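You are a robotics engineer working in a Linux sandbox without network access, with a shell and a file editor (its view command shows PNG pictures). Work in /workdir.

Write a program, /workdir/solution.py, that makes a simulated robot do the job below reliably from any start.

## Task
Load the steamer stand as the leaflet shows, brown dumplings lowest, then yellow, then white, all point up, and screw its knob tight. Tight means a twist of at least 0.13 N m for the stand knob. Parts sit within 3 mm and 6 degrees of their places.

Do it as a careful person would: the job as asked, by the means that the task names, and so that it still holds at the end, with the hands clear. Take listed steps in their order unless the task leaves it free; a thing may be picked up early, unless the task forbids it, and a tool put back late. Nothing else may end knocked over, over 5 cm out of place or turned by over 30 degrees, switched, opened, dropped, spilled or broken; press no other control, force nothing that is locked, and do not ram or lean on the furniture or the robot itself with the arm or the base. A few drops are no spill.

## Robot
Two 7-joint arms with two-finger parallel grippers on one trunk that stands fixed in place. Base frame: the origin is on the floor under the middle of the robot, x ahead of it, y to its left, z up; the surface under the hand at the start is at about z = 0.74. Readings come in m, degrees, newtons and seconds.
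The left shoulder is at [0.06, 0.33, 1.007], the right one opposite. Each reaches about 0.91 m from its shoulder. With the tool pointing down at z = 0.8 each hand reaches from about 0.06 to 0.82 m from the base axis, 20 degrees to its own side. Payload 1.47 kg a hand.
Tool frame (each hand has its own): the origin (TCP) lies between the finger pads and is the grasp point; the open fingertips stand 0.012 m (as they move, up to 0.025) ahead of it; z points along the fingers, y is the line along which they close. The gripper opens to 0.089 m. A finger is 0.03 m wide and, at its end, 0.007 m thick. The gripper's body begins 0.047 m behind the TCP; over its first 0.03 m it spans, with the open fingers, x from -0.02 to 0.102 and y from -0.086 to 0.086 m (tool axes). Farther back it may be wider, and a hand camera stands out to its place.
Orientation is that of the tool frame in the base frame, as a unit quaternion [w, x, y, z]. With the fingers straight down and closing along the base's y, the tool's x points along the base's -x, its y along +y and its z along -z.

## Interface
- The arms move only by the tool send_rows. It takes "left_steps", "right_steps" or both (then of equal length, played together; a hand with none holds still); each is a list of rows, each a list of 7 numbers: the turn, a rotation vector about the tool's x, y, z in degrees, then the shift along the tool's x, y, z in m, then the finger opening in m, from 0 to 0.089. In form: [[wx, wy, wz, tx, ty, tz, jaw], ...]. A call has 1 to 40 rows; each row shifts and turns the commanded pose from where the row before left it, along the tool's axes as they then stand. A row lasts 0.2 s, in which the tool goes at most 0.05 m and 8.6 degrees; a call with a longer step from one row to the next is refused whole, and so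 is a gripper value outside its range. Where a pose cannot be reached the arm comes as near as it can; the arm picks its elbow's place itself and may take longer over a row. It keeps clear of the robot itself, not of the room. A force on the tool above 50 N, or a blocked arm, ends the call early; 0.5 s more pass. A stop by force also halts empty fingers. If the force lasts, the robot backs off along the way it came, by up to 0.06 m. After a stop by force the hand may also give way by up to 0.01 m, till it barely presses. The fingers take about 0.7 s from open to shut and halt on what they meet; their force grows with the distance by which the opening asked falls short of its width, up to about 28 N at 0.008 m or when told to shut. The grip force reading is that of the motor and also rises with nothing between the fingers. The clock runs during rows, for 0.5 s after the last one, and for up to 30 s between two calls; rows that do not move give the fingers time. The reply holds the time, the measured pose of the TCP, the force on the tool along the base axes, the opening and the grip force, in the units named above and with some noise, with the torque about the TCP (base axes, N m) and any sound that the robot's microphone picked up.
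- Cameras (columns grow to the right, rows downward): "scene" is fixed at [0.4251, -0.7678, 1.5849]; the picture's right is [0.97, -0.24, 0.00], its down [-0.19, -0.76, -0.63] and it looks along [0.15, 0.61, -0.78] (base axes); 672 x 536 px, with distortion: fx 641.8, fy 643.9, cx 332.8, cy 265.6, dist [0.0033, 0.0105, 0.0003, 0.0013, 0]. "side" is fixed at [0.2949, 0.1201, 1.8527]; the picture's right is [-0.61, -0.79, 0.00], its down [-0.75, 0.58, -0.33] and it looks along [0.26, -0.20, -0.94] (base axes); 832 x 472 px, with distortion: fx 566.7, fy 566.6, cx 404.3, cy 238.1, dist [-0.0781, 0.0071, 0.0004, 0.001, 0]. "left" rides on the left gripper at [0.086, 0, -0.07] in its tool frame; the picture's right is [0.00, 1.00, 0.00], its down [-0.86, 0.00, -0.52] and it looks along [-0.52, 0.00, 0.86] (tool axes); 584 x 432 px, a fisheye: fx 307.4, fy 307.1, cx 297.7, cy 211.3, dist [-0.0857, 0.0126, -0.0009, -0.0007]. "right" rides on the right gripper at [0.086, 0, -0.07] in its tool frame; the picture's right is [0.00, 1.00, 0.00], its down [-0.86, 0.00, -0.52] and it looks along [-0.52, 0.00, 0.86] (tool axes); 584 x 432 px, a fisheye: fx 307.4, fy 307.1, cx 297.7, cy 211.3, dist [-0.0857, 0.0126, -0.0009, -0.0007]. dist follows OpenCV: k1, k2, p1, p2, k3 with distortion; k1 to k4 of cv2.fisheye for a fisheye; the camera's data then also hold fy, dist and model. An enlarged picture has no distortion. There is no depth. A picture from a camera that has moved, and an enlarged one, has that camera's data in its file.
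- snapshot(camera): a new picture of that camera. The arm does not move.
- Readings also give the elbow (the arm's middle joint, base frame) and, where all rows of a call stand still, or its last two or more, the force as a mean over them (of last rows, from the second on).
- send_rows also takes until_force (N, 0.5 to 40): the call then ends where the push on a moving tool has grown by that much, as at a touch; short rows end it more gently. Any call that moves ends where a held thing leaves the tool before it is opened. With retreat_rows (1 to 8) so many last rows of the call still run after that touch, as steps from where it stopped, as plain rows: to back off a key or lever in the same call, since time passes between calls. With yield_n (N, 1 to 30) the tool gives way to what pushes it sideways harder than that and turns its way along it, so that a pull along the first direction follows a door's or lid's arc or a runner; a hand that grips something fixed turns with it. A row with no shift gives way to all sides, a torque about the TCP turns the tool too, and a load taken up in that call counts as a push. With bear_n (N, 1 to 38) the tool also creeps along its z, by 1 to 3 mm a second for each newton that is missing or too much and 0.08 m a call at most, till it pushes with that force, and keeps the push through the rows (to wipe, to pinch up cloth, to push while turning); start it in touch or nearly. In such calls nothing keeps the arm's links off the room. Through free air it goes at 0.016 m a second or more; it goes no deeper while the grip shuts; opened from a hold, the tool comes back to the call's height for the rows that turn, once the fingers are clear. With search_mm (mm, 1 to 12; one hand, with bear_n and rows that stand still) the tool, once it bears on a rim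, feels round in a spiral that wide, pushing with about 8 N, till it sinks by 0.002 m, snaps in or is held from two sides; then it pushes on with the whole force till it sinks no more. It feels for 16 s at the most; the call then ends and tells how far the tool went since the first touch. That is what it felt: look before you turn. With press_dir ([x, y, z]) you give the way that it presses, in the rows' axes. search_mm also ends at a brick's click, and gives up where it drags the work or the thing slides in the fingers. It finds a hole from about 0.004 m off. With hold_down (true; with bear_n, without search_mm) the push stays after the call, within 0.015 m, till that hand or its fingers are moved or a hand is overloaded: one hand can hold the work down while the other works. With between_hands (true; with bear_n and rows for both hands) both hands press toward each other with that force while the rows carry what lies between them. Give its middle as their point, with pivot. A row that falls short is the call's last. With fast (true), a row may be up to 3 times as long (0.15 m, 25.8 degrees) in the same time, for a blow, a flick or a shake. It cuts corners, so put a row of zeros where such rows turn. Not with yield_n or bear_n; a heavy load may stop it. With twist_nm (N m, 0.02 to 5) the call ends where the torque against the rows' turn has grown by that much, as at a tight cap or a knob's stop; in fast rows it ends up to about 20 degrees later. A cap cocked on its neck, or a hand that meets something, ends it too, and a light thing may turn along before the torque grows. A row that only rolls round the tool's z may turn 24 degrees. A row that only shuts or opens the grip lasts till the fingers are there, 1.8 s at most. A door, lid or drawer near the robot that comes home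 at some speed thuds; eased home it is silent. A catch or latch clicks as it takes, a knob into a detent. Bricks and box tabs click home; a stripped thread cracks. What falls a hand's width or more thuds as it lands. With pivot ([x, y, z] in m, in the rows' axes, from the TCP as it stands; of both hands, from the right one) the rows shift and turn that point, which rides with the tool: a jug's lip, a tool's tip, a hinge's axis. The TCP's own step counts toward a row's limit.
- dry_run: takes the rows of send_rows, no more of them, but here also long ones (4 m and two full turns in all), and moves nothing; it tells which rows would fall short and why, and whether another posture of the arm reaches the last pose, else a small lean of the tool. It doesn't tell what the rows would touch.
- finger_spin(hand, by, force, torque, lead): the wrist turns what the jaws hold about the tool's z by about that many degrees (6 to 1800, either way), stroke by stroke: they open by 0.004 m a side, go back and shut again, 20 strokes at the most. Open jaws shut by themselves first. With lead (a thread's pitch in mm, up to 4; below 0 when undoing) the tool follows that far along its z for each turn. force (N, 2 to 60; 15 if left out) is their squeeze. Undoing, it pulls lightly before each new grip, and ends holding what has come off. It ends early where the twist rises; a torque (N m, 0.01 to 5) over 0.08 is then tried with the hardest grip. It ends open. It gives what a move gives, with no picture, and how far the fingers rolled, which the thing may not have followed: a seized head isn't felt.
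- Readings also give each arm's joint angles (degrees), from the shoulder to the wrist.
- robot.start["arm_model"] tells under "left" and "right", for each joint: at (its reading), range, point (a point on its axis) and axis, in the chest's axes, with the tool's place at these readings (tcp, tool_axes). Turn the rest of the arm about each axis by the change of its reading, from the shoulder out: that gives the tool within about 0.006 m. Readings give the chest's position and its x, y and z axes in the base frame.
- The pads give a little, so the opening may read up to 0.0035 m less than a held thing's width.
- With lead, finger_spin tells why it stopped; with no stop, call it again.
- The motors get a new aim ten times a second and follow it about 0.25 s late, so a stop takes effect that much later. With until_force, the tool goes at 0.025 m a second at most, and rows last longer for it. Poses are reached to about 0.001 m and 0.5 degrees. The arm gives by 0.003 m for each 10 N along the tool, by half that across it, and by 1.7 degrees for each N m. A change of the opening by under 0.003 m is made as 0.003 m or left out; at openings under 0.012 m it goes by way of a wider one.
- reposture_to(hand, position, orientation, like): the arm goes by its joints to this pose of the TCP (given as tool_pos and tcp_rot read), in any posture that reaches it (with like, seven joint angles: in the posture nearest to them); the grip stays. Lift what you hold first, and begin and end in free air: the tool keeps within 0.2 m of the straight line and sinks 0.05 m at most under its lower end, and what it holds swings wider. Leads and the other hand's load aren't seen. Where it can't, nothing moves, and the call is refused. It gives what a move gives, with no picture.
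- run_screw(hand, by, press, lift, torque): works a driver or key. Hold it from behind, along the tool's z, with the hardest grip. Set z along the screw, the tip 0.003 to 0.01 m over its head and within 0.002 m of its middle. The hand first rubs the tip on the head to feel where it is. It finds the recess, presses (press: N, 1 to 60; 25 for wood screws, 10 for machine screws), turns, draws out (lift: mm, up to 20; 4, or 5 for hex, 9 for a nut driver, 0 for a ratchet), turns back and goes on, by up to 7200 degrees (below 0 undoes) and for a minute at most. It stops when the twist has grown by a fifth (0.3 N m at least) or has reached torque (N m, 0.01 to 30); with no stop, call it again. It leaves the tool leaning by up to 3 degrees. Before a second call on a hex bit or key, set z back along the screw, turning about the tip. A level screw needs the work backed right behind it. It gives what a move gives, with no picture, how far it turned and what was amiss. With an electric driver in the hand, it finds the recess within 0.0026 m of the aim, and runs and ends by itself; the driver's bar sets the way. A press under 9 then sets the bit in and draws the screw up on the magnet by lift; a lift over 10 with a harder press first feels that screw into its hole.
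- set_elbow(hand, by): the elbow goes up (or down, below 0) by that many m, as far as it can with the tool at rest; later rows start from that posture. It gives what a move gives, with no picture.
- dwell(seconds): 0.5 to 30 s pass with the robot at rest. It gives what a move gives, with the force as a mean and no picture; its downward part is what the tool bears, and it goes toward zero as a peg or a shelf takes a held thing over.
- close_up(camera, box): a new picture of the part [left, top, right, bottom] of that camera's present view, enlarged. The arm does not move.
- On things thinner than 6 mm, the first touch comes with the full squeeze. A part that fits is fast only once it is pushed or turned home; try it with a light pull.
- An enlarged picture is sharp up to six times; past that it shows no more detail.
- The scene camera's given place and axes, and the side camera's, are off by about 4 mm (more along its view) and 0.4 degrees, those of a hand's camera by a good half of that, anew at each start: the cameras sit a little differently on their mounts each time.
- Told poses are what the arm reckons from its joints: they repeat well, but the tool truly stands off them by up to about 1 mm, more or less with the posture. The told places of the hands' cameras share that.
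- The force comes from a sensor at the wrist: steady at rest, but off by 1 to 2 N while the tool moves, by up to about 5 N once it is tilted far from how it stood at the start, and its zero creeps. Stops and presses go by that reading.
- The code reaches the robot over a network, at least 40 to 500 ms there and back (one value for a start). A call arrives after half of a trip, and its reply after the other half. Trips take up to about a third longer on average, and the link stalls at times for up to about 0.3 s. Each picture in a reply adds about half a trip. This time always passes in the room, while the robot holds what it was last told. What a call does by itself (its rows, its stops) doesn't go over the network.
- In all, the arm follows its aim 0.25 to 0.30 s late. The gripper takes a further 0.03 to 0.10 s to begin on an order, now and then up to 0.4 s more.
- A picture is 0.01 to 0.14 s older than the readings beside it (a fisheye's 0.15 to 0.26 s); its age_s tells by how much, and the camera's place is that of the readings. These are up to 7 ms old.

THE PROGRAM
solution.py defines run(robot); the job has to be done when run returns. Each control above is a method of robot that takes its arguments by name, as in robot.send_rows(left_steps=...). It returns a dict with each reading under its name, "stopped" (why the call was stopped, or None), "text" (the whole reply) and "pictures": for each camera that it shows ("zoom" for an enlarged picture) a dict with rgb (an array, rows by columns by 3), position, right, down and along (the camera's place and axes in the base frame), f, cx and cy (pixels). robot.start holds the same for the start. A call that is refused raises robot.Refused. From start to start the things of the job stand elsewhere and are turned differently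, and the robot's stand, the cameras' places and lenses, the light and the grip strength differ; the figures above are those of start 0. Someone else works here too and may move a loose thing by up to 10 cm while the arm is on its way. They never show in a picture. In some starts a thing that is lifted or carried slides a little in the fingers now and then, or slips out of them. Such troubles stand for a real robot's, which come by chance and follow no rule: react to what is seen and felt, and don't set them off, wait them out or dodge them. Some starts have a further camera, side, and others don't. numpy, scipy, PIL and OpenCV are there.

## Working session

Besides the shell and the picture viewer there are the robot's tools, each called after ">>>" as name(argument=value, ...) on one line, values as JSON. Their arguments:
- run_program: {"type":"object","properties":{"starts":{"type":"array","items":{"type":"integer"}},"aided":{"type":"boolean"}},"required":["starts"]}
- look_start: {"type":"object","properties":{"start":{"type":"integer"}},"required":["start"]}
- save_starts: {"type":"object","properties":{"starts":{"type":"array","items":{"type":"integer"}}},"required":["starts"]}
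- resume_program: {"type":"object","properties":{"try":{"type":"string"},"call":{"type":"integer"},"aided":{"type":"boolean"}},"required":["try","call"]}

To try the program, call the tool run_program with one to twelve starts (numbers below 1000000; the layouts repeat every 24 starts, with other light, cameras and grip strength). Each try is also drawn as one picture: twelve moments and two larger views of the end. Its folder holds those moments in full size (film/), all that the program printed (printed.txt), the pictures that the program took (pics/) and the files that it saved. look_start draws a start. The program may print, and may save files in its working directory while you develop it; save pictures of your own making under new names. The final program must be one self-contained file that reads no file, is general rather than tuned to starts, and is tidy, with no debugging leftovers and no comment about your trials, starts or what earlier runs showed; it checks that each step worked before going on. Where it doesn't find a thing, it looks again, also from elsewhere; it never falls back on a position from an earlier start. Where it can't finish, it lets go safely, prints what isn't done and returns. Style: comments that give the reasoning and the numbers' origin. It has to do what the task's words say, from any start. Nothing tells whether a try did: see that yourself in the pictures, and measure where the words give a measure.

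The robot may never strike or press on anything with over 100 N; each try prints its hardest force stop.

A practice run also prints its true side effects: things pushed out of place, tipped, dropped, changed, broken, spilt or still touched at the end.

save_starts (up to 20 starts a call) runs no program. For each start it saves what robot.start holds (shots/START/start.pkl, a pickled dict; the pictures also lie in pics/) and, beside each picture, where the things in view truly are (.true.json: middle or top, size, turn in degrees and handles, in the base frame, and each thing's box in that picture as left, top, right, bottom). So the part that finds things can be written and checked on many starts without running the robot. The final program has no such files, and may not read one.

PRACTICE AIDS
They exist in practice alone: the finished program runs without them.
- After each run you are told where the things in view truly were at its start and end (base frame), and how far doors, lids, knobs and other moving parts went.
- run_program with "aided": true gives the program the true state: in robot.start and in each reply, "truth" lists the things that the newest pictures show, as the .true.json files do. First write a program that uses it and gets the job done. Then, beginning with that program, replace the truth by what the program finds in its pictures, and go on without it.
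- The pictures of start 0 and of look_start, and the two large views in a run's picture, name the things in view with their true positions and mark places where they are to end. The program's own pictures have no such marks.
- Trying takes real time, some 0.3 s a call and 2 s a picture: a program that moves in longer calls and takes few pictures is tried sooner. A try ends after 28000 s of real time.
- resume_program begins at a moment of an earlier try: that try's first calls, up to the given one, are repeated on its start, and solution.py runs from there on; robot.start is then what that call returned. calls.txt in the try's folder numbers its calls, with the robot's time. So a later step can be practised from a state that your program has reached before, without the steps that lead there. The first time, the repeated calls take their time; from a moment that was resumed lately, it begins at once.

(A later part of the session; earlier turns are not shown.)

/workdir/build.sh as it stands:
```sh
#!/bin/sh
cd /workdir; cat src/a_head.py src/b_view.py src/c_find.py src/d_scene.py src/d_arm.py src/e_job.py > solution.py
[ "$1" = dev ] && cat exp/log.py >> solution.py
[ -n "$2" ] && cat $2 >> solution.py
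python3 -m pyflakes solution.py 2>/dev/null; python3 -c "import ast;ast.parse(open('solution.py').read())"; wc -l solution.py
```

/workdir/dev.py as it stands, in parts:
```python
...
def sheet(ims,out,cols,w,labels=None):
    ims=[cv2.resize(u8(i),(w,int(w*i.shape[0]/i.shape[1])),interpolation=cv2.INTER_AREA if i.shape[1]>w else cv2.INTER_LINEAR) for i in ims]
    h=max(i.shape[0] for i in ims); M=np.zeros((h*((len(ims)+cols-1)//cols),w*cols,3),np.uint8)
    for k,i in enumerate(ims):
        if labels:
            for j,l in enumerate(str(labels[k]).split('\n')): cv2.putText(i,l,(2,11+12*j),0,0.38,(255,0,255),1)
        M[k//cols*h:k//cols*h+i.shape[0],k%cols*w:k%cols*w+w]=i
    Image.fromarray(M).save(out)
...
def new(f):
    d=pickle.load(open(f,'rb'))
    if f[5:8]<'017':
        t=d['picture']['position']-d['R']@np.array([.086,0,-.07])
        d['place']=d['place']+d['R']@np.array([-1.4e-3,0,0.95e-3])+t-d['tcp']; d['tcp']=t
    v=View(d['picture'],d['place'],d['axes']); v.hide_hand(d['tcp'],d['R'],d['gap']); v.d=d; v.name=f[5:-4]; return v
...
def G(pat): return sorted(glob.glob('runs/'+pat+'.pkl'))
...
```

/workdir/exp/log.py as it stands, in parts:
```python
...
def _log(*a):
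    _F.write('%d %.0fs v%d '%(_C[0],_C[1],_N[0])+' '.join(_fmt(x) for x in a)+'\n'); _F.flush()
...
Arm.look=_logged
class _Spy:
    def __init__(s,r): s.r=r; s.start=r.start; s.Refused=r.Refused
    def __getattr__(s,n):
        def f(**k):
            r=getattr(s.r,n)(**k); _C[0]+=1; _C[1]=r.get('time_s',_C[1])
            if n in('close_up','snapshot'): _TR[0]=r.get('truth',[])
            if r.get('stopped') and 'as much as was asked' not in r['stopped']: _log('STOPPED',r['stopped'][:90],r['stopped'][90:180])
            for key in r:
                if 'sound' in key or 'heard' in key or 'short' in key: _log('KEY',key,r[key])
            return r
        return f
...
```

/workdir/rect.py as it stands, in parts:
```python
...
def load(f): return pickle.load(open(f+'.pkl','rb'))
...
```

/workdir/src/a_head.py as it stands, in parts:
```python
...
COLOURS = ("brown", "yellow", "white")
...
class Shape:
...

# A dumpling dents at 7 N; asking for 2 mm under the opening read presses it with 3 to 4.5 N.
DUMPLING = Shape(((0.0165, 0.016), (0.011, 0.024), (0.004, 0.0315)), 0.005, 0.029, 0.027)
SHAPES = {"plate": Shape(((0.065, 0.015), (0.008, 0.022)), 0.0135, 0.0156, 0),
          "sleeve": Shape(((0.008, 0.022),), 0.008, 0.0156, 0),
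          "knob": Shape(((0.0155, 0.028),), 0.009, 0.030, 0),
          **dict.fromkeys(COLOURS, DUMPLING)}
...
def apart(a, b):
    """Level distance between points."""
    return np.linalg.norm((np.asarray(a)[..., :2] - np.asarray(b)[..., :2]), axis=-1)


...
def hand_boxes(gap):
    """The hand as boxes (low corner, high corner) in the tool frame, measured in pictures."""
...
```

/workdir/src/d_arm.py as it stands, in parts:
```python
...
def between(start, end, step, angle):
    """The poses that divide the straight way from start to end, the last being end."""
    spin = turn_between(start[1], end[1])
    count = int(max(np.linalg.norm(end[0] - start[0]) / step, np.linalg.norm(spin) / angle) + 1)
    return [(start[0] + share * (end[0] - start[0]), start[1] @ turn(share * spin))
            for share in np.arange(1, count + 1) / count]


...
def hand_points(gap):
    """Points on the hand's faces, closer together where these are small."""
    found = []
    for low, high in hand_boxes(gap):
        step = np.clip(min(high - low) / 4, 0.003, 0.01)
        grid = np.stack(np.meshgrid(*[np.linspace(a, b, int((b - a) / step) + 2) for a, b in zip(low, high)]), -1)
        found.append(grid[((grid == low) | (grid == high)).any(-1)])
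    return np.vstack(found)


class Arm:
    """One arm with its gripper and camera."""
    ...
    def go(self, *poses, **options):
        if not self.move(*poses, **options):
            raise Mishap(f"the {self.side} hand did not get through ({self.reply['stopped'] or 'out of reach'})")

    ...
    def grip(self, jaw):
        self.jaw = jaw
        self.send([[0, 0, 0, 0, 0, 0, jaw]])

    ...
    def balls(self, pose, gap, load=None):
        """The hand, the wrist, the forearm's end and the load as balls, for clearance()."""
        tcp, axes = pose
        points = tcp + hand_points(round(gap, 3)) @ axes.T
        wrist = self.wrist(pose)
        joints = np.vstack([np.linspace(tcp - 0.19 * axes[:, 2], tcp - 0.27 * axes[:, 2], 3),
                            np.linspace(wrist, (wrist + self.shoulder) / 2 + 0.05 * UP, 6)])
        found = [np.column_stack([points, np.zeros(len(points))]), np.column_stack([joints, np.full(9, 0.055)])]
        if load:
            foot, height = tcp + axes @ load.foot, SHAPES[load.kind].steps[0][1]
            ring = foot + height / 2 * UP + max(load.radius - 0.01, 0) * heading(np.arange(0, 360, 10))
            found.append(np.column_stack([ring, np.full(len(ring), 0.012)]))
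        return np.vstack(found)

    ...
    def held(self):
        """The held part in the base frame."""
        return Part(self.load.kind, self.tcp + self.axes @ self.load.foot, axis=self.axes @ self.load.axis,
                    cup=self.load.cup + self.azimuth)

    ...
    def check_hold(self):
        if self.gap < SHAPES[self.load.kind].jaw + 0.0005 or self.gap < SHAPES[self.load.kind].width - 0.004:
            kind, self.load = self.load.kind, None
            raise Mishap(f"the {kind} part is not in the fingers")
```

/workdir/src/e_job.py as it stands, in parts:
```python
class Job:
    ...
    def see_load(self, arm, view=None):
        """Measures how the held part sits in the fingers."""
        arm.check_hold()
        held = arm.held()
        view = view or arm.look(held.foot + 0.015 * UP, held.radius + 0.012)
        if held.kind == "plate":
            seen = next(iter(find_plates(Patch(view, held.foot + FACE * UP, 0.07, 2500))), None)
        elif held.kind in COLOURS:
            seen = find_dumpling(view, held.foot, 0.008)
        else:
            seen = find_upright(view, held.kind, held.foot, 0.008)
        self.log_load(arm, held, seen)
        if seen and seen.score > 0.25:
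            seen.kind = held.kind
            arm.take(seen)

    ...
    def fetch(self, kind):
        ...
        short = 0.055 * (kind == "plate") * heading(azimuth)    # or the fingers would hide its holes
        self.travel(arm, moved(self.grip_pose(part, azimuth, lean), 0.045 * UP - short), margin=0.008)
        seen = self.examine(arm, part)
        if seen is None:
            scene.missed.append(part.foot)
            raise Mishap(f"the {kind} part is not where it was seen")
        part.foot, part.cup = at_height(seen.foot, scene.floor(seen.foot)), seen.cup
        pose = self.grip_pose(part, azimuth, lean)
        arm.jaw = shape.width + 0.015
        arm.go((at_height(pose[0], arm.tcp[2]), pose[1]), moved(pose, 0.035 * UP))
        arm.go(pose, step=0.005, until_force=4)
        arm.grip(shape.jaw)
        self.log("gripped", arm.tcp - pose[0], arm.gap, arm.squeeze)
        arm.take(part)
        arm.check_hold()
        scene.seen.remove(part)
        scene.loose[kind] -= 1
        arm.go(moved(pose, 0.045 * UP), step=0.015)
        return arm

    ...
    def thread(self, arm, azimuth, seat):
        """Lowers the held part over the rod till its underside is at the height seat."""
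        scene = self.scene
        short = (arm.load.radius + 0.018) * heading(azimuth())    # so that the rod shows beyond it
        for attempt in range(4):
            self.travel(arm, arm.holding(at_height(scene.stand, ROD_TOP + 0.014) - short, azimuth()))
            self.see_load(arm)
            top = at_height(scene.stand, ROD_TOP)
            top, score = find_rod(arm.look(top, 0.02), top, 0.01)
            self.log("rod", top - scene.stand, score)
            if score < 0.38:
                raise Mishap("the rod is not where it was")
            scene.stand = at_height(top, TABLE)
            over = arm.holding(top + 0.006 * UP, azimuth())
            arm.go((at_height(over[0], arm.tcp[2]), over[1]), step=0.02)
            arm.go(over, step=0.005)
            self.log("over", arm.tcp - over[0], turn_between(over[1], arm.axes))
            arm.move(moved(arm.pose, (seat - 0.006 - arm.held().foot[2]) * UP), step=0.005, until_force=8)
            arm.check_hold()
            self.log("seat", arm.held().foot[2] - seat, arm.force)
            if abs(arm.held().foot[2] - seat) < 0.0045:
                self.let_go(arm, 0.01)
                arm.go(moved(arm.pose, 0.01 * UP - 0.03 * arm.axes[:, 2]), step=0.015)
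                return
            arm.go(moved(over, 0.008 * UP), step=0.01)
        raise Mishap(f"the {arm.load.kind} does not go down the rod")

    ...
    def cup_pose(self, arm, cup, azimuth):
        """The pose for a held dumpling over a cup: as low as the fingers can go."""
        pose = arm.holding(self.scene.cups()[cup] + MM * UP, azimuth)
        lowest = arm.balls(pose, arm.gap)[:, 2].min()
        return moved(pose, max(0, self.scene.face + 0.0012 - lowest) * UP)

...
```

>>> run_program(starts=[33,26,29], aided=true)

```text
start 33: the program ran to its end; ended at 390 s after 321 calls; force stops 0; side effects: none; picture: runs/025_start33/film.png
truly, at the start (base frame, m): steamer stand middle [0.529, 0.09, 0.819], turned 9.0 degrees; steamer plate middle [0.459, 0.34, 0.755], turned -88.0 degrees; brown dumpling middle [0.432, -0.103, 0.759], turned 95.0 degrees; brown dumpling middle [0.523, -0.166, 0.759], turned 135.0 degrees; brown dumpling middle [0.657, -0.216, 0.759], turned -137.0 degrees; spacer sleeve middle [0.432, -0.327, 0.755], turned 95.0 degrees; steamer plate middle [0.594, 0.426, 0.755], turned -88.0 degrees; yellow dumpling middle [0.517, -0.096, 0.759], turned 104.0 degrees; yellow dumpling middle [0.609, -0.099, 0.759], turned -50.0 degrees; yellow dumpling middle [0.444, -0.243, 0.759], turned -176.0 degrees; spacer sleeve middle [0.497, -0.321, 0.755], turned 95.0 degrees; steamer plate middle [0.601, 0.266, 0.755], turned -88.0 degrees; white dumpling middle [0.664, -0.278, 0.759], turned -141.0 degrees; white dumpling middle [0.438, -0.173, 0.759], turned 153.0 degrees; white dumpling middle [0.529, -0.235, 0.759], turned -167.0 degrees; spacer sleeve middle [0.563, -0.316, 0.755], turned 95.0 degrees
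truly, at the end (base frame, m): steamer stand middle [0.529, 0.09, 0.819], turned 9.0 degrees; steamer plate middle [0.459, 0.34, 0.755], turned -88.0 degrees; brown dumpling middle [0.431, -0.103, 0.759], turned 94.0 degrees; brown dumpling middle [0.523, -0.165, 0.759], turned 137.0 degrees; brown dumpling middle [0.657, -0.216, 0.759], turned -138.0 degrees; spacer sleeve middle [0.432, -0.327, 0.755], turned 95.0 degrees; steamer plate middle [0.594, 0.426, 0.755], turned -88.0 degrees; yellow dumpling middle [0.517, -0.096, 0.759], turned 104.0 degrees; yellow dumpling middle [0.609, -0.099, 0.759], turned -50.0 degrees; yellow dumpling middle [0.421, -0.297, 0.759], turned -179.0 degrees; spacer sleeve middle [0.497, -0.321, 0.755], turned 95.0 degrees; steamer plate middle [0.601, 0.266, 0.755], turned -88.0 degrees; white dumpling middle [0.664, -0.278, 0.759], turned -141.0 degrees; white dumpling middle [0.44, -0.173, 0.759], turned 152.0 degrees; white dumpling middle [0.53, -0.235, 0.759], turned -169.0 degrees; spacer sleeve middle [0.563, -0.316, 0.755], turned 95.0 degrees

start 26: the program ran to its end; ended at 504 s after 360 calls; force stops 0; side effects: none; picture: runs/025_start26/film.png
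truly, at the start (base frame, m): steamer stand middle [0.664, 0.071, 0.819], turned -93.0 degrees; steamer plate middle [0.572, 0.327, 0.755], turned -79.0 degrees; brown dumpling middle [0.544, -0.089, 0.759], turned 91.0 degrees; brown dumpling middle [0.63, -0.158, 0.759], turned 131.0 degrees; brown dumpling middle [0.859, -0.194, 0.755], turned 105.0 degrees; spacer sleeve middle [0.527, -0.312, 0.755], turned 91.0 degrees; steamer plate middle [0.693, 0.431, 0.755], turned -79.0 degrees; yellow dumpling middle [0.629, -0.088, 0.759], turned 100.0 degrees; yellow dumpling middle [0.697, -0.238, 0.759], turned 63.0 degrees; yellow dumpling middle [0.546, -0.229, 0.759], turned 180.0 degrees; spacer sleeve middle [0.593, -0.311, 0.755], turned 91.0 degrees; steamer plate middle [0.722, 0.274, 0.755], turned -79.0 degrees; white dumpling middle [0.714, -0.086, 0.759], turned 109.0 degrees; white dumpling middle [0.545, -0.159, 0.759], turned 149.0 degrees; white dumpling middle [0.631, -0.228, 0.759], turned -171.0 degrees; spacer sleeve middle [0.659, -0.31, 0.755], turned 91.0 degrees
truly, at the end (base frame, m): steamer stand middle [0.664, 0.071, 0.819], turned -93.0 degrees; steamer plate middle [0.572, 0.327, 0.755], turned -79.0 degrees; brown dumpling middle [0.544, -0.09, 0.759], turned 89.0 degrees; brown dumpling middle [0.629, -0.158, 0.759], turned 134.0 degrees; brown dumpling middle [0.861, -0.194, 0.755], turned 104.0 degrees; spacer sleeve middle [0.527, -0.312, 0.755], turned 91.0 degrees; steamer plate middle [0.693, 0.431, 0.755], turned -79.0 degrees; yellow dumpling middle [0.629, -0.088, 0.759], turned 98.0 degrees; yellow dumpling middle [0.698, -0.238, 0.759], turned 63.0 degrees; yellow dumpling middle [0.547, -0.229, 0.759], turned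 -179.0 degrees; spacer sleeve middle [0.593, -0.311, 0.755], turned 91.0 degrees; steamer plate middle [0.722, 0.274, 0.755], turned -79.0 degrees; white dumpling middle [0.713, -0.086, 0.759], turned 109.0 degrees; white dumpling middle [0.547, -0.159, 0.759], turned 147.0 degrees; white dumpling middle [0.634, -0.228, 0.759], turned -170.0 degrees; spacer sleeve middle [0.659, -0.31, 0.755], turned 91.0 degrees

start 29: the program ran to its end; ended at 384 s after 319 calls; force stops 0; side effects: none; picture: runs/025_start29/film.png
truly, at the start (base frame, m): steamer stand middle [0.594, 0.107, 0.819], turned -7.0 degrees; steamer plate middle [0.536, 0.366, 0.755], turned -94.0 degrees; brown dumpling middle [0.488, -0.049, 0.759], turned 92.0 degrees; brown dumpling middle [0.576, -0.116, 0.759], turned 132.0 degrees; brown dumpling middle [0.708, -0.224, 0.759], turned 129.0 degrees; spacer sleeve middle [0.477, -0.273, 0.755], turned 92.0 degrees; steamer plate middle [0.679, 0.436, 0.755], turned -94.0 degrees; yellow dumpling middle [0.573, -0.046, 0.759], turned 101.0 degrees; yellow dumpling middle [0.824, -0.184, 0.755], turned 61.0 degrees; yellow dumpling middle [0.494, -0.189, 0.759], turned -179.0 degrees; spacer sleeve middle [0.543, -0.27, 0.755], turned 92.0 degrees; steamer plate middle [0.668, 0.276, 0.755], turned -94.0 degrees; white dumpling middle [0.759, -0.063, 0.755], turned -147.0 degrees; white dumpling middle [0.491, -0.119, 0.759], turned 150.0 degrees; white dumpling middle [0.579, -0.186, 0.759], turned -170.0 degrees; spacer sleeve middle [0.609, -0.268, 0.755], turned 92.0 degrees
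truly, at the end (base frame, m): steamer stand middle [0.594, 0.107, 0.819], turned -7.0 degrees; steamer plate middle [0.536, 0.366, 0.755], turned -94.0 degrees; brown dumpling middle [0.487, -0.049, 0.759], turned 94.0 degrees; brown dumpling middle [0.577, -0.115, 0.759], turned 131.0 degrees; brown dumpling middle [0.707, -0.224, 0.759], turned 127.0 degrees; spacer sleeve middle [0.477, -0.273, 0.755], turned 92.0 degrees; steamer plate middle [0.679, 0.436, 0.755], turned -94.0 degrees; yellow dumpling middle [0.574, -0.046, 0.759], turned 101.0 degrees; yellow dumpling middle [0.827, -0.184, 0.755], turned 61.0 degrees; yellow dumpling middle [0.495, -0.188, 0.759], turned -179.0 degrees; spacer sleeve middle [0.543, -0.27, 0.755], turned 92.0 degrees; steamer plate middle [0.668, 0.276, 0.755], turned -94.0 degrees; white dumpling middle [0.759, -0.063, 0.755], turned -147.0 degrees; white dumpling middle [0.49, -0.119, 0.759], turned 148.0 degrees; white dumpling middle [0.581, -0.185, 0.759], turned -165.0 degrees; spacer sleeve middle [0.609, -0.268, 0.755], turned 92.0 degrees
```

```bash
cd /workdir; grep -hv STOPPED runs/025_start*/log.txt; grep -c STOPPED runs/025_start*/log.txt
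```

```text
(44, 29, 0, 45) 29.7/2.2/1.1 28.8/2.3/1.3 29.7/2.3/1.2 29.3/2.7/1.4 29.7/1.3/1.2 28.8/2.8/1.3 29.7/1.6/1.6 29.3/2.7/1.1 29.7/2.3/1.2 29.3/2.9/1.2 29.7/1.3/1.2 28.8/2.6/1.4 29.3/2.2/1.1 38.5/0.1/1.7 29.3/3.2/1.2 29.7/1.9/1.4 carry [np.True_, np.True_] 29.7/1.1/0.0 [-1.0, 0.0, 1.0] tilt 0
(32.3, 29, 0, 45) 29.3/2.0/1.5 29.3/2.5/1.1 28.8/2.1/1.5 29.3/2.4/0.9 29.3/1.9/1.5 30.4/4.1/1.7 29.7/1.9/0.9 29.3/2.4/1.0 29.3/2.8/0.9 29.3/2.3/1.0 29.9/2.8/1.6 29.7/2.2/0.9 29.3/2.2/1.5 29.7/1.3/1.5 29.3/3.7/0.9 29.3/2.6/0.9 carry [np.True_, np.True_] 29.3/2.7/0.0 [0.0, 0.0, -1.0] tilt 0
(33, 29.5, 0, 45) 26.4/19.0/1.0 29.7/0.1/1.0 29.9/0.5/1.5 29.7/1.4/1.0 29.7/1.2/1.5 29.9/1.0/1.0 29.7/1.0/1.6 29.7/1.0/1.5 29.9/0.9/1.5 29.7/1.4/1.5 29.7/1.4/1.5 29.9/0.6/1.5 29.3/1.0/1.5 29.7/0.7/1.0 29.9/0.4/1.5 29.7/1.7/0.9 carry [np.True_, np.True_] 29.7/0.9/0.0 [-1.0, -1.0, 0.0] tilt 0
(33, 30, 0, 45) 30.4/0.0/1.7 29.9/1.0/1.5 30.4/0.7/1.5 30.4/0.7/1.5 30.8/0.7/1.0 29.9/0.5/1.5 30.4/0.8/1.0 30.8/1.0/1.5 29.9/0.5/1.0 30.4/0.9/1.5 30.4/0.5/1.5 29.9/1.0/1.5 30.4/0.8/1.5 30.4/1.1/1.5 29.9/1.4/1.5 29.9/1.0/1.5 carry [np.True_, np.True_] 29.9/0.8/0.0 [-0.0, 0.0, 1.0] tilt 0
(34, 30.5, 0, 45) 30.4/0.3/1.5 30.8/0.2/1.1 30.8/0.3/1.7 30.8/0.3/1.5 30.4/1.1/1.0 30.4/0.7/1.5 30.8/0.5/1.5 30.8/0.8/1.0 30.8/0.0/1.5 30.4/0.4/1.5 30.4/0.8/1.5 30.8/0.5/1.0 30.8/0.8/0.9 30.8/0.0/1.5 30.4/0.5/0.9 30.4/0.3/0.9 carry [np.True_, np.True_] 30.4/0.7/0.0 [0.0, 0.0, 1.0] tilt 0
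(44, 27, 1, 45) 28.4/3.7/1.2 28.4/3.2/1.2 28.4/3.8/1.1 27.3/8.4/1.2 28.4/3.1/1.1 27.9/2.8/1.3 28.4/3.0/1.2 27.9/2.9/1.2 28.4/3.0/1.2 27.9/3.1/1.2 28.4/3.3/1.2 28.4/3.0/1.2 27.5/3.7/1.1 27.5/4.5/1.2 27.3/5.9/1.2 27.3/2.0/1.2 carry [np.True_, np.True_] 27.3/1.2/0.0 [-1.0, -1.0, 0.0] tilt 0
(44, 27, 1, 0) 27.9/2.2/1.9 27.3/2.3/1.2 27.5/2.0/1.2 27.3/2.5/1.4 27.9/2.1/1.2 27.3/2.8/1.3 27.9/1.8/1.1 27.3/2.2/1.4 27.9/1.5/1.2 27.3/2.6/1.2 27.9/1.7/1.2 27.3/2.3/1.2 27.9/1.4/1.2 26.4/14.1/1.1 27.9/1.6/1.2 27.5/1.5/1.3 carry [np.True_, np.True_] 27.5/1.6/0.0 [0.0, -1.0, -1.0] tilt 0
(32.5, 29, 1, 45) 28.4/12.4/1.1 29.7/1.9/1.5 29.3/2.4/1.5 29.3/3.5/0.9 30.4/4.8/1.5 29.7/1.8/1.6 29.3/2.1/1.4 29.3/3.3/1.5 30.4/4.6/1.5 29.7/2.5/1.5 29.3/3.2/0.9 29.7/2.9/0.9 29.3/2.6/1.5 29.9/2.3/1.7 29.7/2.4/1.0 29.7/3.8/0.9 carry [np.True_, np.True_] 29.3/2.2/0.0 [-1.0, -0.0, 0.0] tilt 0
(0, 29.5, 0, 45) 29.7/1.0/0.0 fz1.0 29.9/0.7/0.0 fz0.6 29.9/0.1/0.0 fz0.5 29.7/0.2/0.0 fz1.1 29.7/1.0/0.0 fz0.1 carry [np.True_, np.True_] 29.9/0.5/0.0 [1.0, 0.0, 1.0] tilt 1
(44, 29, 0, 45) 29.1/8.1/0.9 29.7/1.6/1.0 29.7/1.5/1.6 28.8/2.7/1.0 29.7/2.2/1.1 28.0/15.8/1.0 29.7/1.4/1.0 29.1/2.2/0.9 29.1/1.0/1.5 29.7/1.3/0.9 29.7/2.0/1.0 29.1/1.4/1.5 29.7/1.4/1.0 29.7/1.2/1.3 29.1/1.8/1.5 29.1/1.7/1.5 carry [np.True_, np.True_] 29.1/2.0/0.0 [-1.0, -0.0, 1.0] tilt 0
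(32.3, 29, 0, 45) 29.7/0.5/1.6 29.1/1.5/0.8 30.0/1.2/1.5 29.1/1.1/1.3 25.5/0.1/1.3 27.2/20.2/0.8 29.1/1.0/1.3 29.7/1.0/1.4 27.2/21.0/0.7 28.8/1.1/1.3 29.1/1.5/1.2 29.7/0.8/1.6 28.8/0.6/1.3 29.1/1.2/0.7 28.0/15.1/0.8 29.7/0.7/0.8 carry [np.True_, np.True_] 29.7/0.7/0.0 [-0.0, 1.0, -1.0] tilt 0
(33, 29.5, 0, 45) 38.9/0.0/1.3 29.7/1.5/1.2 29.7/1.6/1.6 30.0/0.8/0.9 28.8/7.4/0.8 29.7/1.9/0.7 30.0/1.2/1.5 31.9/0.0/1.3 30.5/3.1/1.5 29.7/1.5/1.3 30.0/1.1/1.0 28.8/10.4/0.8 30.0/0.9/1.3 30.0/0.7/1.5 29.7/0.5/1.3 30.0/1.9/0.8 carry [np.True_, np.True_] 30.0/1.3/0.0 [-0.0, 0.0, -1.0] tilt 1
(33, 30, 0, 45) 30.0/0.9/0.8 30.5/1.0/1.3 30.8/0.3/0.7 30.0/0.7/1.3 30.5/0.4/1.3 30.8/0.7/1.2 30.0/1.1/0.8 30.5/0.5/1.3 30.5/0.7/1.3 30.0/1.3/1.3 30.0/0.1/1.3 30.5/0.5/0.8 30.8/1.3/1.3 30.0/0.9/0.7 30.5/1.0/1.3 30.5/1.1/1.3 carry [np.True_, np.True_] 30.5/0.1/0.0 [1.0, 0.0, 1.0] tilt 0
(34, 30.5, 0, 45) 30.8/1.0/1.3 31.1/1.0/1.3 30.5/0.8/0.8 30.8/0.3/1.3 31.1/0.5/0.8 30.5/0.8/1.3 30.8/0.8/1.2 31.1/0.5/0.8 31.1/1.6/1.3 30.5/0.7/0.8 30.8/0.9/0.8 30.8/0.6/1.3 31.1/0.9/0.8 30.5/1.2/0.7 30.8/0.7/1.3 30.8/0.8/1.3 carry [np.True_, np.True_] 30.8/0.1/0.0 [2.0, 1.0, -51.0] tilt 0
(44, 27, 1, 45) 28.3/2.7/1.2 28.3/3.4/1.0 28.3/2.9/1.1 28.3/3.4/1.0 28.8/2.5/1.0 28.3/2.9/1.1 28.3/3.7/1.0 28.3/2.9/1.0 28.3/3.1/1.0 28.8/3.0/1.0 28.0/4.1/1.0 28.3/3.3/1.2 28.3/3.6/1.0 28.3/3.4/1.1 28.3/3.2/1.0 28.3/3.2/1.0 carry [np.True_, np.True_] 28.3/2.9/0.0 [0.0, 0.0, -1.0] tilt 0
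(32.5, 29, 1, 45) 30.0/1.6/1.3 29.7/2.1/1.3 29.7/1.8/1.3 30.0/2.5/0.8 38.4/0.0/1.3 29.7/1.1/1.3 29.7/2.0/0.8 28.0/20.2/1.3 30.0/2.1/0.7 38.4/0.0/1.3 29.7/1.0/1.3 29.7/2.3/1.3 30.0/1.1/0.8 30.5/3.8/1.5 29.7/1.7/1.3 30.0/1.9/0.8 carry [np.True_, np.True_] 29.7/1.3/0.0 [1.0, -0.0, 1.0] tilt 0
(0, 29.5, 0, 45) 29.7/1.6/0.0 fz1.7 30.0/0.9/0.0 fz1.0 29.7/1.7/0.0 fz2.2 29.7/0.8/0.0 fz1.1 30.0/0.5/0.0 fz0.4 carry [np.True_, np.True_] 30.0/1.1/0.0 [-0.0, 1.0, 1.0] tilt 0
(44, 29, 0, 45) 28.8/3.2/1.0 29.5/2.3/1.0 29.3/1.9/1.3 29.5/1.7/1.0 29.3/2.9/1.0 29.5/1.7/1.0 29.3/2.5/1.2 29.5/1.5/1.1 29.3/1.6/1.2 29.5/1.9/1.0 28.8/2.3/1.2 29.5/1.6/1.0 28.8/1.7/1.2 29.5/2.0/1.0 29.3/2.1/1.2 29.5/1.4/1.0 carry [np.True_, np.True_] 29.5/1.3/0.0 [1.0, -1.0, -1.0] tilt 0
(32.3, 29, 0, 45) 29.3/3.3/0.8 29.5/0.9/1.4 29.3/2.9/0.8 28.1/16.0/0.8 29.3/1.7/1.3 28.1/16.2/0.8 30.0/3.3/1.5 29.3/2.0/0.8 28.1/15.8/0.8 28.8/2.8/0.8 29.5/1.8/0.8 28.8/2.0/1.4 29.3/1.6/1.3 28.8/1.8/1.4 28.8/2.7/0.8 29.3/2.0/0.8 carry [np.True_, np.True_] 29.3/1.8/0.0 [-0.0, 1.0, -1.0] tilt 0
(33, 29.5, 0, 45) 29.5/1.1/1.3 29.3/2.7/0.9 29.5/1.0/1.3 28.8/10.4/0.9 29.5/1.6/1.3 28.3/19.9/0.8 29.5/1.5/1.4 27.1/0.1/1.3 29.5/1.5/0.9 29.3/8.9/0.8 29.5/1.9/0.9 29.3/2.9/0.8 29.5/1.5/0.8 29.3/2.5/0.8 29.5/1.7/0.8 28.8/2.5/1.3 carry [np.True_, False] 28.8/2.4/0.0 [2.0, 1.0, -0.0] tilt 7
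(33, 30, 0, 45) 30.0/0.9/1.3 26.8/18.5/0.8 30.7/1.5/1.3 30.0/0.5/1.4 30.4/0.8/0.8 30.4/0.6/0.8 30.0/0.5/0.9 30.4/0.4/1.6 30.4/0.6/0.9 30.0/1.1/0.8 30.0/0.4/0.8 30.4/0.4/1.4 30.0/1.1/1.3 30.4/0.6/1.3 30.4/0.2/0.8 30.0/0.1/1.5 carry [np.True_, np.True_] 30.4/1.1/0.0 [-0.0, -0.0, 1.0] tilt 0
(34, 30.5, 0, 45) 30.7/0.0/1.3 31.2/0.7/0.9 31.2/0.3/1.3 30.4/0.6/1.4 30.7/0.4/0.8 30.7/0.3/1.3 31.2/1.1/1.4 30.4/0.4/1.3 30.4/0.1/0.8 30.7/0.2/0.9 30.7/0.9/1.3 31.2/0.8/1.4 30.4/0.5/0.8 30.4/0.4/1.3 30.7/1.4/1.4 30.7/0.4/1.3 carry [np.True_, np.True_] 31.2/0.8/0.0 [0.0, 0.0, 1.0] tilt 0
(44, 27, 1, 0) 27.6/5.8/1.0 28.3/1.8/1.0 28.1/2.7/1.0 28.1/2.1/1.1 28.1/2.8/1.0 27.1/7.7/1.0 28.3/2.1/1.0 28.1/2.2/1.0 28.1/2.4/1.2 28.1/2.7/1.6 28.1/2.3/1.0 26.4/19.4/1.0 28.1/1.8/1.0 28.1/1.9/1.0 28.1/1.9/1.0 28.8/4.7/1.6 carry [np.True_, np.True_] 28.1/2.1/0.0 [1.0, 1.0, 1.0] tilt 0
(32.5, 29, 1, 45) 29.3/1.7/1.3 28.3/13.4/0.8 30.0/3.2/1.4 29.5/1.2/1.3 28.3/14.4/0.9 28.8/2.3/1.3 29.5/1.9/0.9 29.3/1.9/1.4 29.5/2.2/0.8 29.3/2.0/1.3 29.3/2.4/1.4 28.8/4.0/0.8 29.5/2.2/1.4 29.3/1.9/1.3 29.5/1.8/0.8 29.3/1.6/1.4 carry [np.True_, np.True_] 29.5/1.4/0.0 [-0.0, 0.0, 1.0] tilt 0
(0, 29.5, 0, 45) 29.5/0.6/0.0 fz1.6 30.0/1.1/0.0 fz0.8 30.0/0.2/0.0 fz-0.2 29.3/0.6/0.0 fz1.5 29.5/0.2/0.0 fz1.2 carry [np.True_, np.True_] 29.5/1.1/0.0 [-1.0, 1.0, 0.0] tilt 1
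runs/025_start26/log.txt:8
runs/025_start29/log.txt:8
runs/025_start33/log.txt:6
```

```bash
cd /workdir
cat > t9.py <<'E'
from dev import *
import re
ims=[];lab=[]
for st in ('24','27'):
  for f in G(f'019_start{st}/v*see_stack'):
    v=new(f)
    if v.d['load']: continue
    ims.append(v.rgb[:440]); lab.append(v.name)
sheet(ims[:8],'o.png',4,440,lab)
E
python3 t9.py
```

```text
(no output)
```

View /workdir/o.png

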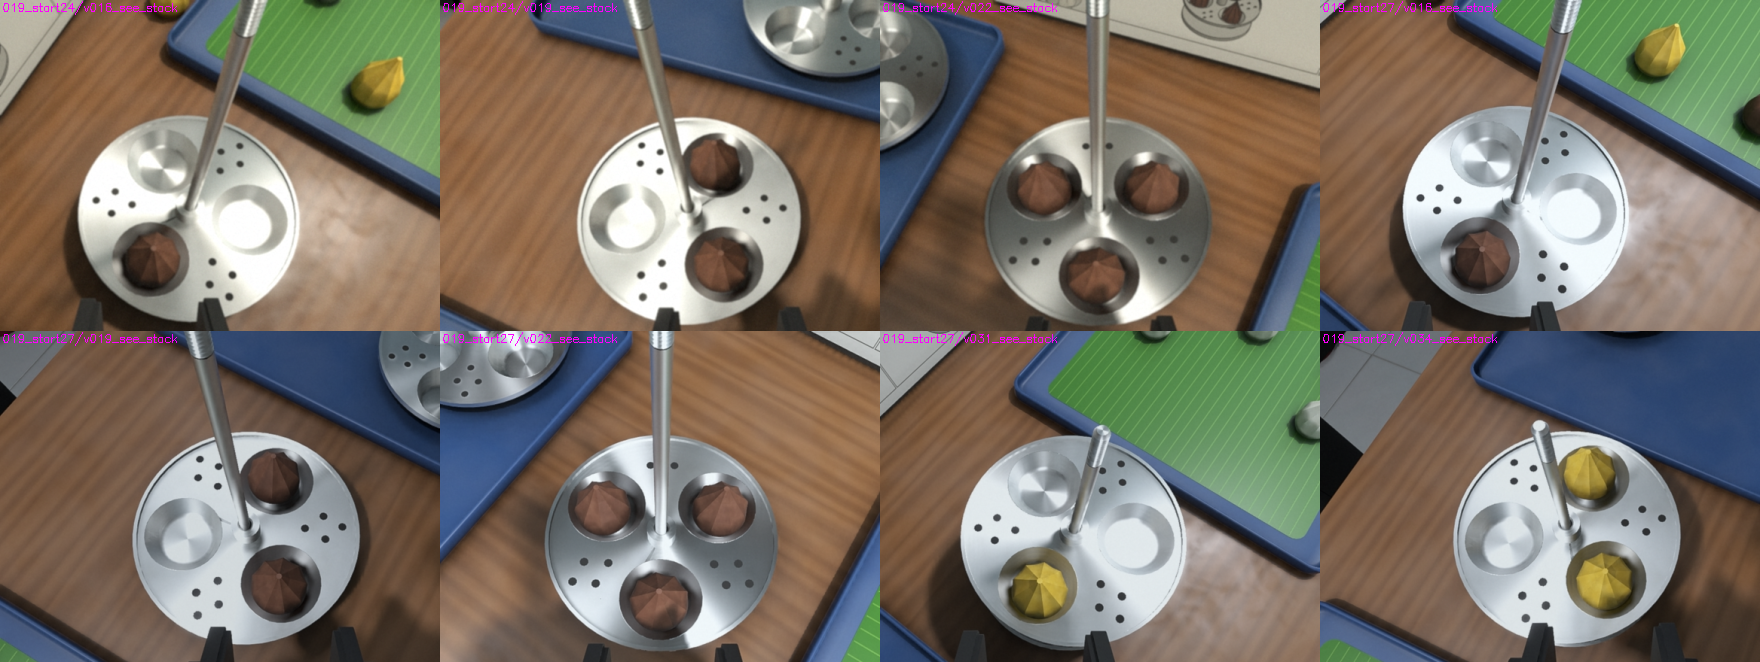

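```bash
cd /workdir; python3 - <<'E'
import re
s=open('src/a_head.py').read()
s=s.replace("""# A dumpling dents at 7 N; asking for 2 mm under the opening read presses it with 3 to 4.5 N.
DUMPLING = Shape(((0.0165, 0.016), (0.011, 0.024), (0.004, 0.0315)), 0.005, 0.029, 0.027)""","""DUMPLING = Shape(((0.0165, 0.016), (0.011, 0.024), (0.004, 0.0315)), 0.005, 0.029, 0.0285)""")
open('src/a_head.py','w').write(s)
s=open('src/d_arm.py').read()
s=s.replace('''    """Points on the hand's faces, closer together where these are small."""
    found = []
    for low, high in hand_boxes(gap):
        step = np.clip(min(high - low) / 4, 0.003, 0.01)
        grid = np.stack(np.meshgrid(*[np.linspace(a, b, int((b - a) / step) + 2) for a, b in zip(low, high)]), -1)
        found.append(grid[((grid == low) | (grid == high)).any(-1)])
    return np.vstack(found)
''','''    """The hand's faces as balls (x, y, z, radius) so close that the rod cannot pass between."""
    found = []
    for low, high in hand_boxes(gap):
        step, radius = (0.003, 0) if min(high - low) < 0.02 else (0.01, 0.005)
        low, high = low + 0.6 * radius, high - 0.6 * radius
        grid = np.stack(np.meshgrid(*[np.linspace(a, b, int((b - a) / step) + 2) for a, b in zip(low, high)]), -1)
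        found.append(np.insert(grid[((grid == low) | (grid == high)).any(-1)], 3, radius, axis=1))
    return np.vstack(found)
''')
s=s.replace("        points = tcp + hand_points(round(gap, 3)) @ axes.T\n","        hand = hand_points(round(gap, 3))\n")
s=s.replace("np.column_stack([points, np.zeros(len(points))])","np.column_stack([tcp + hand[:, :3] @ axes.T, hand[:, 3]])")
s=s.replace("if self.gap < SHAPES[self.load.kind].jaw + 0.0005 or self.gap < SHAPES[self.load.kind].width - 0.004:","if self.gap < SHAPES[self.load.kind].width - 0.004:")
open('src/d_arm.py','w').write(s)
s=open('src/e_job.py').read()
s=s.replace("        arm.jaw = shape.width + 0.015\n","        arm.jaw = shape.jaw or shape.width + 0.015\n")
s=s.replace("        arm.go(pose, step=0.005, until_force=4)\n        arm.grip(shape.jaw)\n","        arm.go(pose, step=0.005, until_force=6)\n        if not shape.jaw:\n            arm.grip(0)\n")
s=s.replace("if score < 0.38:","if score < 0.27:").replace("top, 0.01)\n            self.log","top, 0.008)\n            self.log")
s=s.replace("if seen and seen.score > 0.25:","if seen and seen.score > 0.25 and (held.kind not in COLOURS or apart(seen.foot, held.foot) > 0.004):")
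s=s.replace("""        lowest = arm.balls(pose, arm.gap)[:, 2].min()""","""        balls = arm.balls(pose, arm.gap)
        lowest = (balls[:, 2] - balls[:, 3]).min()""")
open('src/e_job.py','w').write(s)
s=open('exp/log.py').read()
s=s.replace("""            for key in r:
""","""            for a in _ARMS:
                if a.load and n=='send_rows' and r.get('truth'):
                    w,x,y,z=r[a.side+'_tcp_rot']; R=Rotation.from_quat([x,y,z,w]).as_matrix(); t=np.array(r[a.side+'_tool_pos'])
                    c=t+R@(a.load.foot+a.load.axis*SHAPES[a.load.kind].steps[-1][1]/2)
                    T=[u for u in r['truth'] if a.load.kind in u['name'] and 'stand' not in u['name']]
                    if T:
                        u=min(T,key=lambda u:np.linalg.norm(u['centre']-c)); e=(u['centre']-c)*1e3
                        if np.linalg.norm(e)>3.5 or u['tilt']>5: _log('SLID',a.load.kind,np.round(e).tolist().__str__(),'tilt',u['tilt'],'at',t,r[a.side+'_finger_gap'],r[a.side+'_finger_force'])
            for key in r:
""").replace("class _Spy:","_ARMS=[]; _ai=Arm.__init__\ndef _init(s,*a): _ai(s,*a); _ARMS.append(s)\nArm.__init__=_init\nclass _Spy:")
open('exp/log.py','w').write(s)
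E
./build.sh dev
```

```text
1185 solution.py
```

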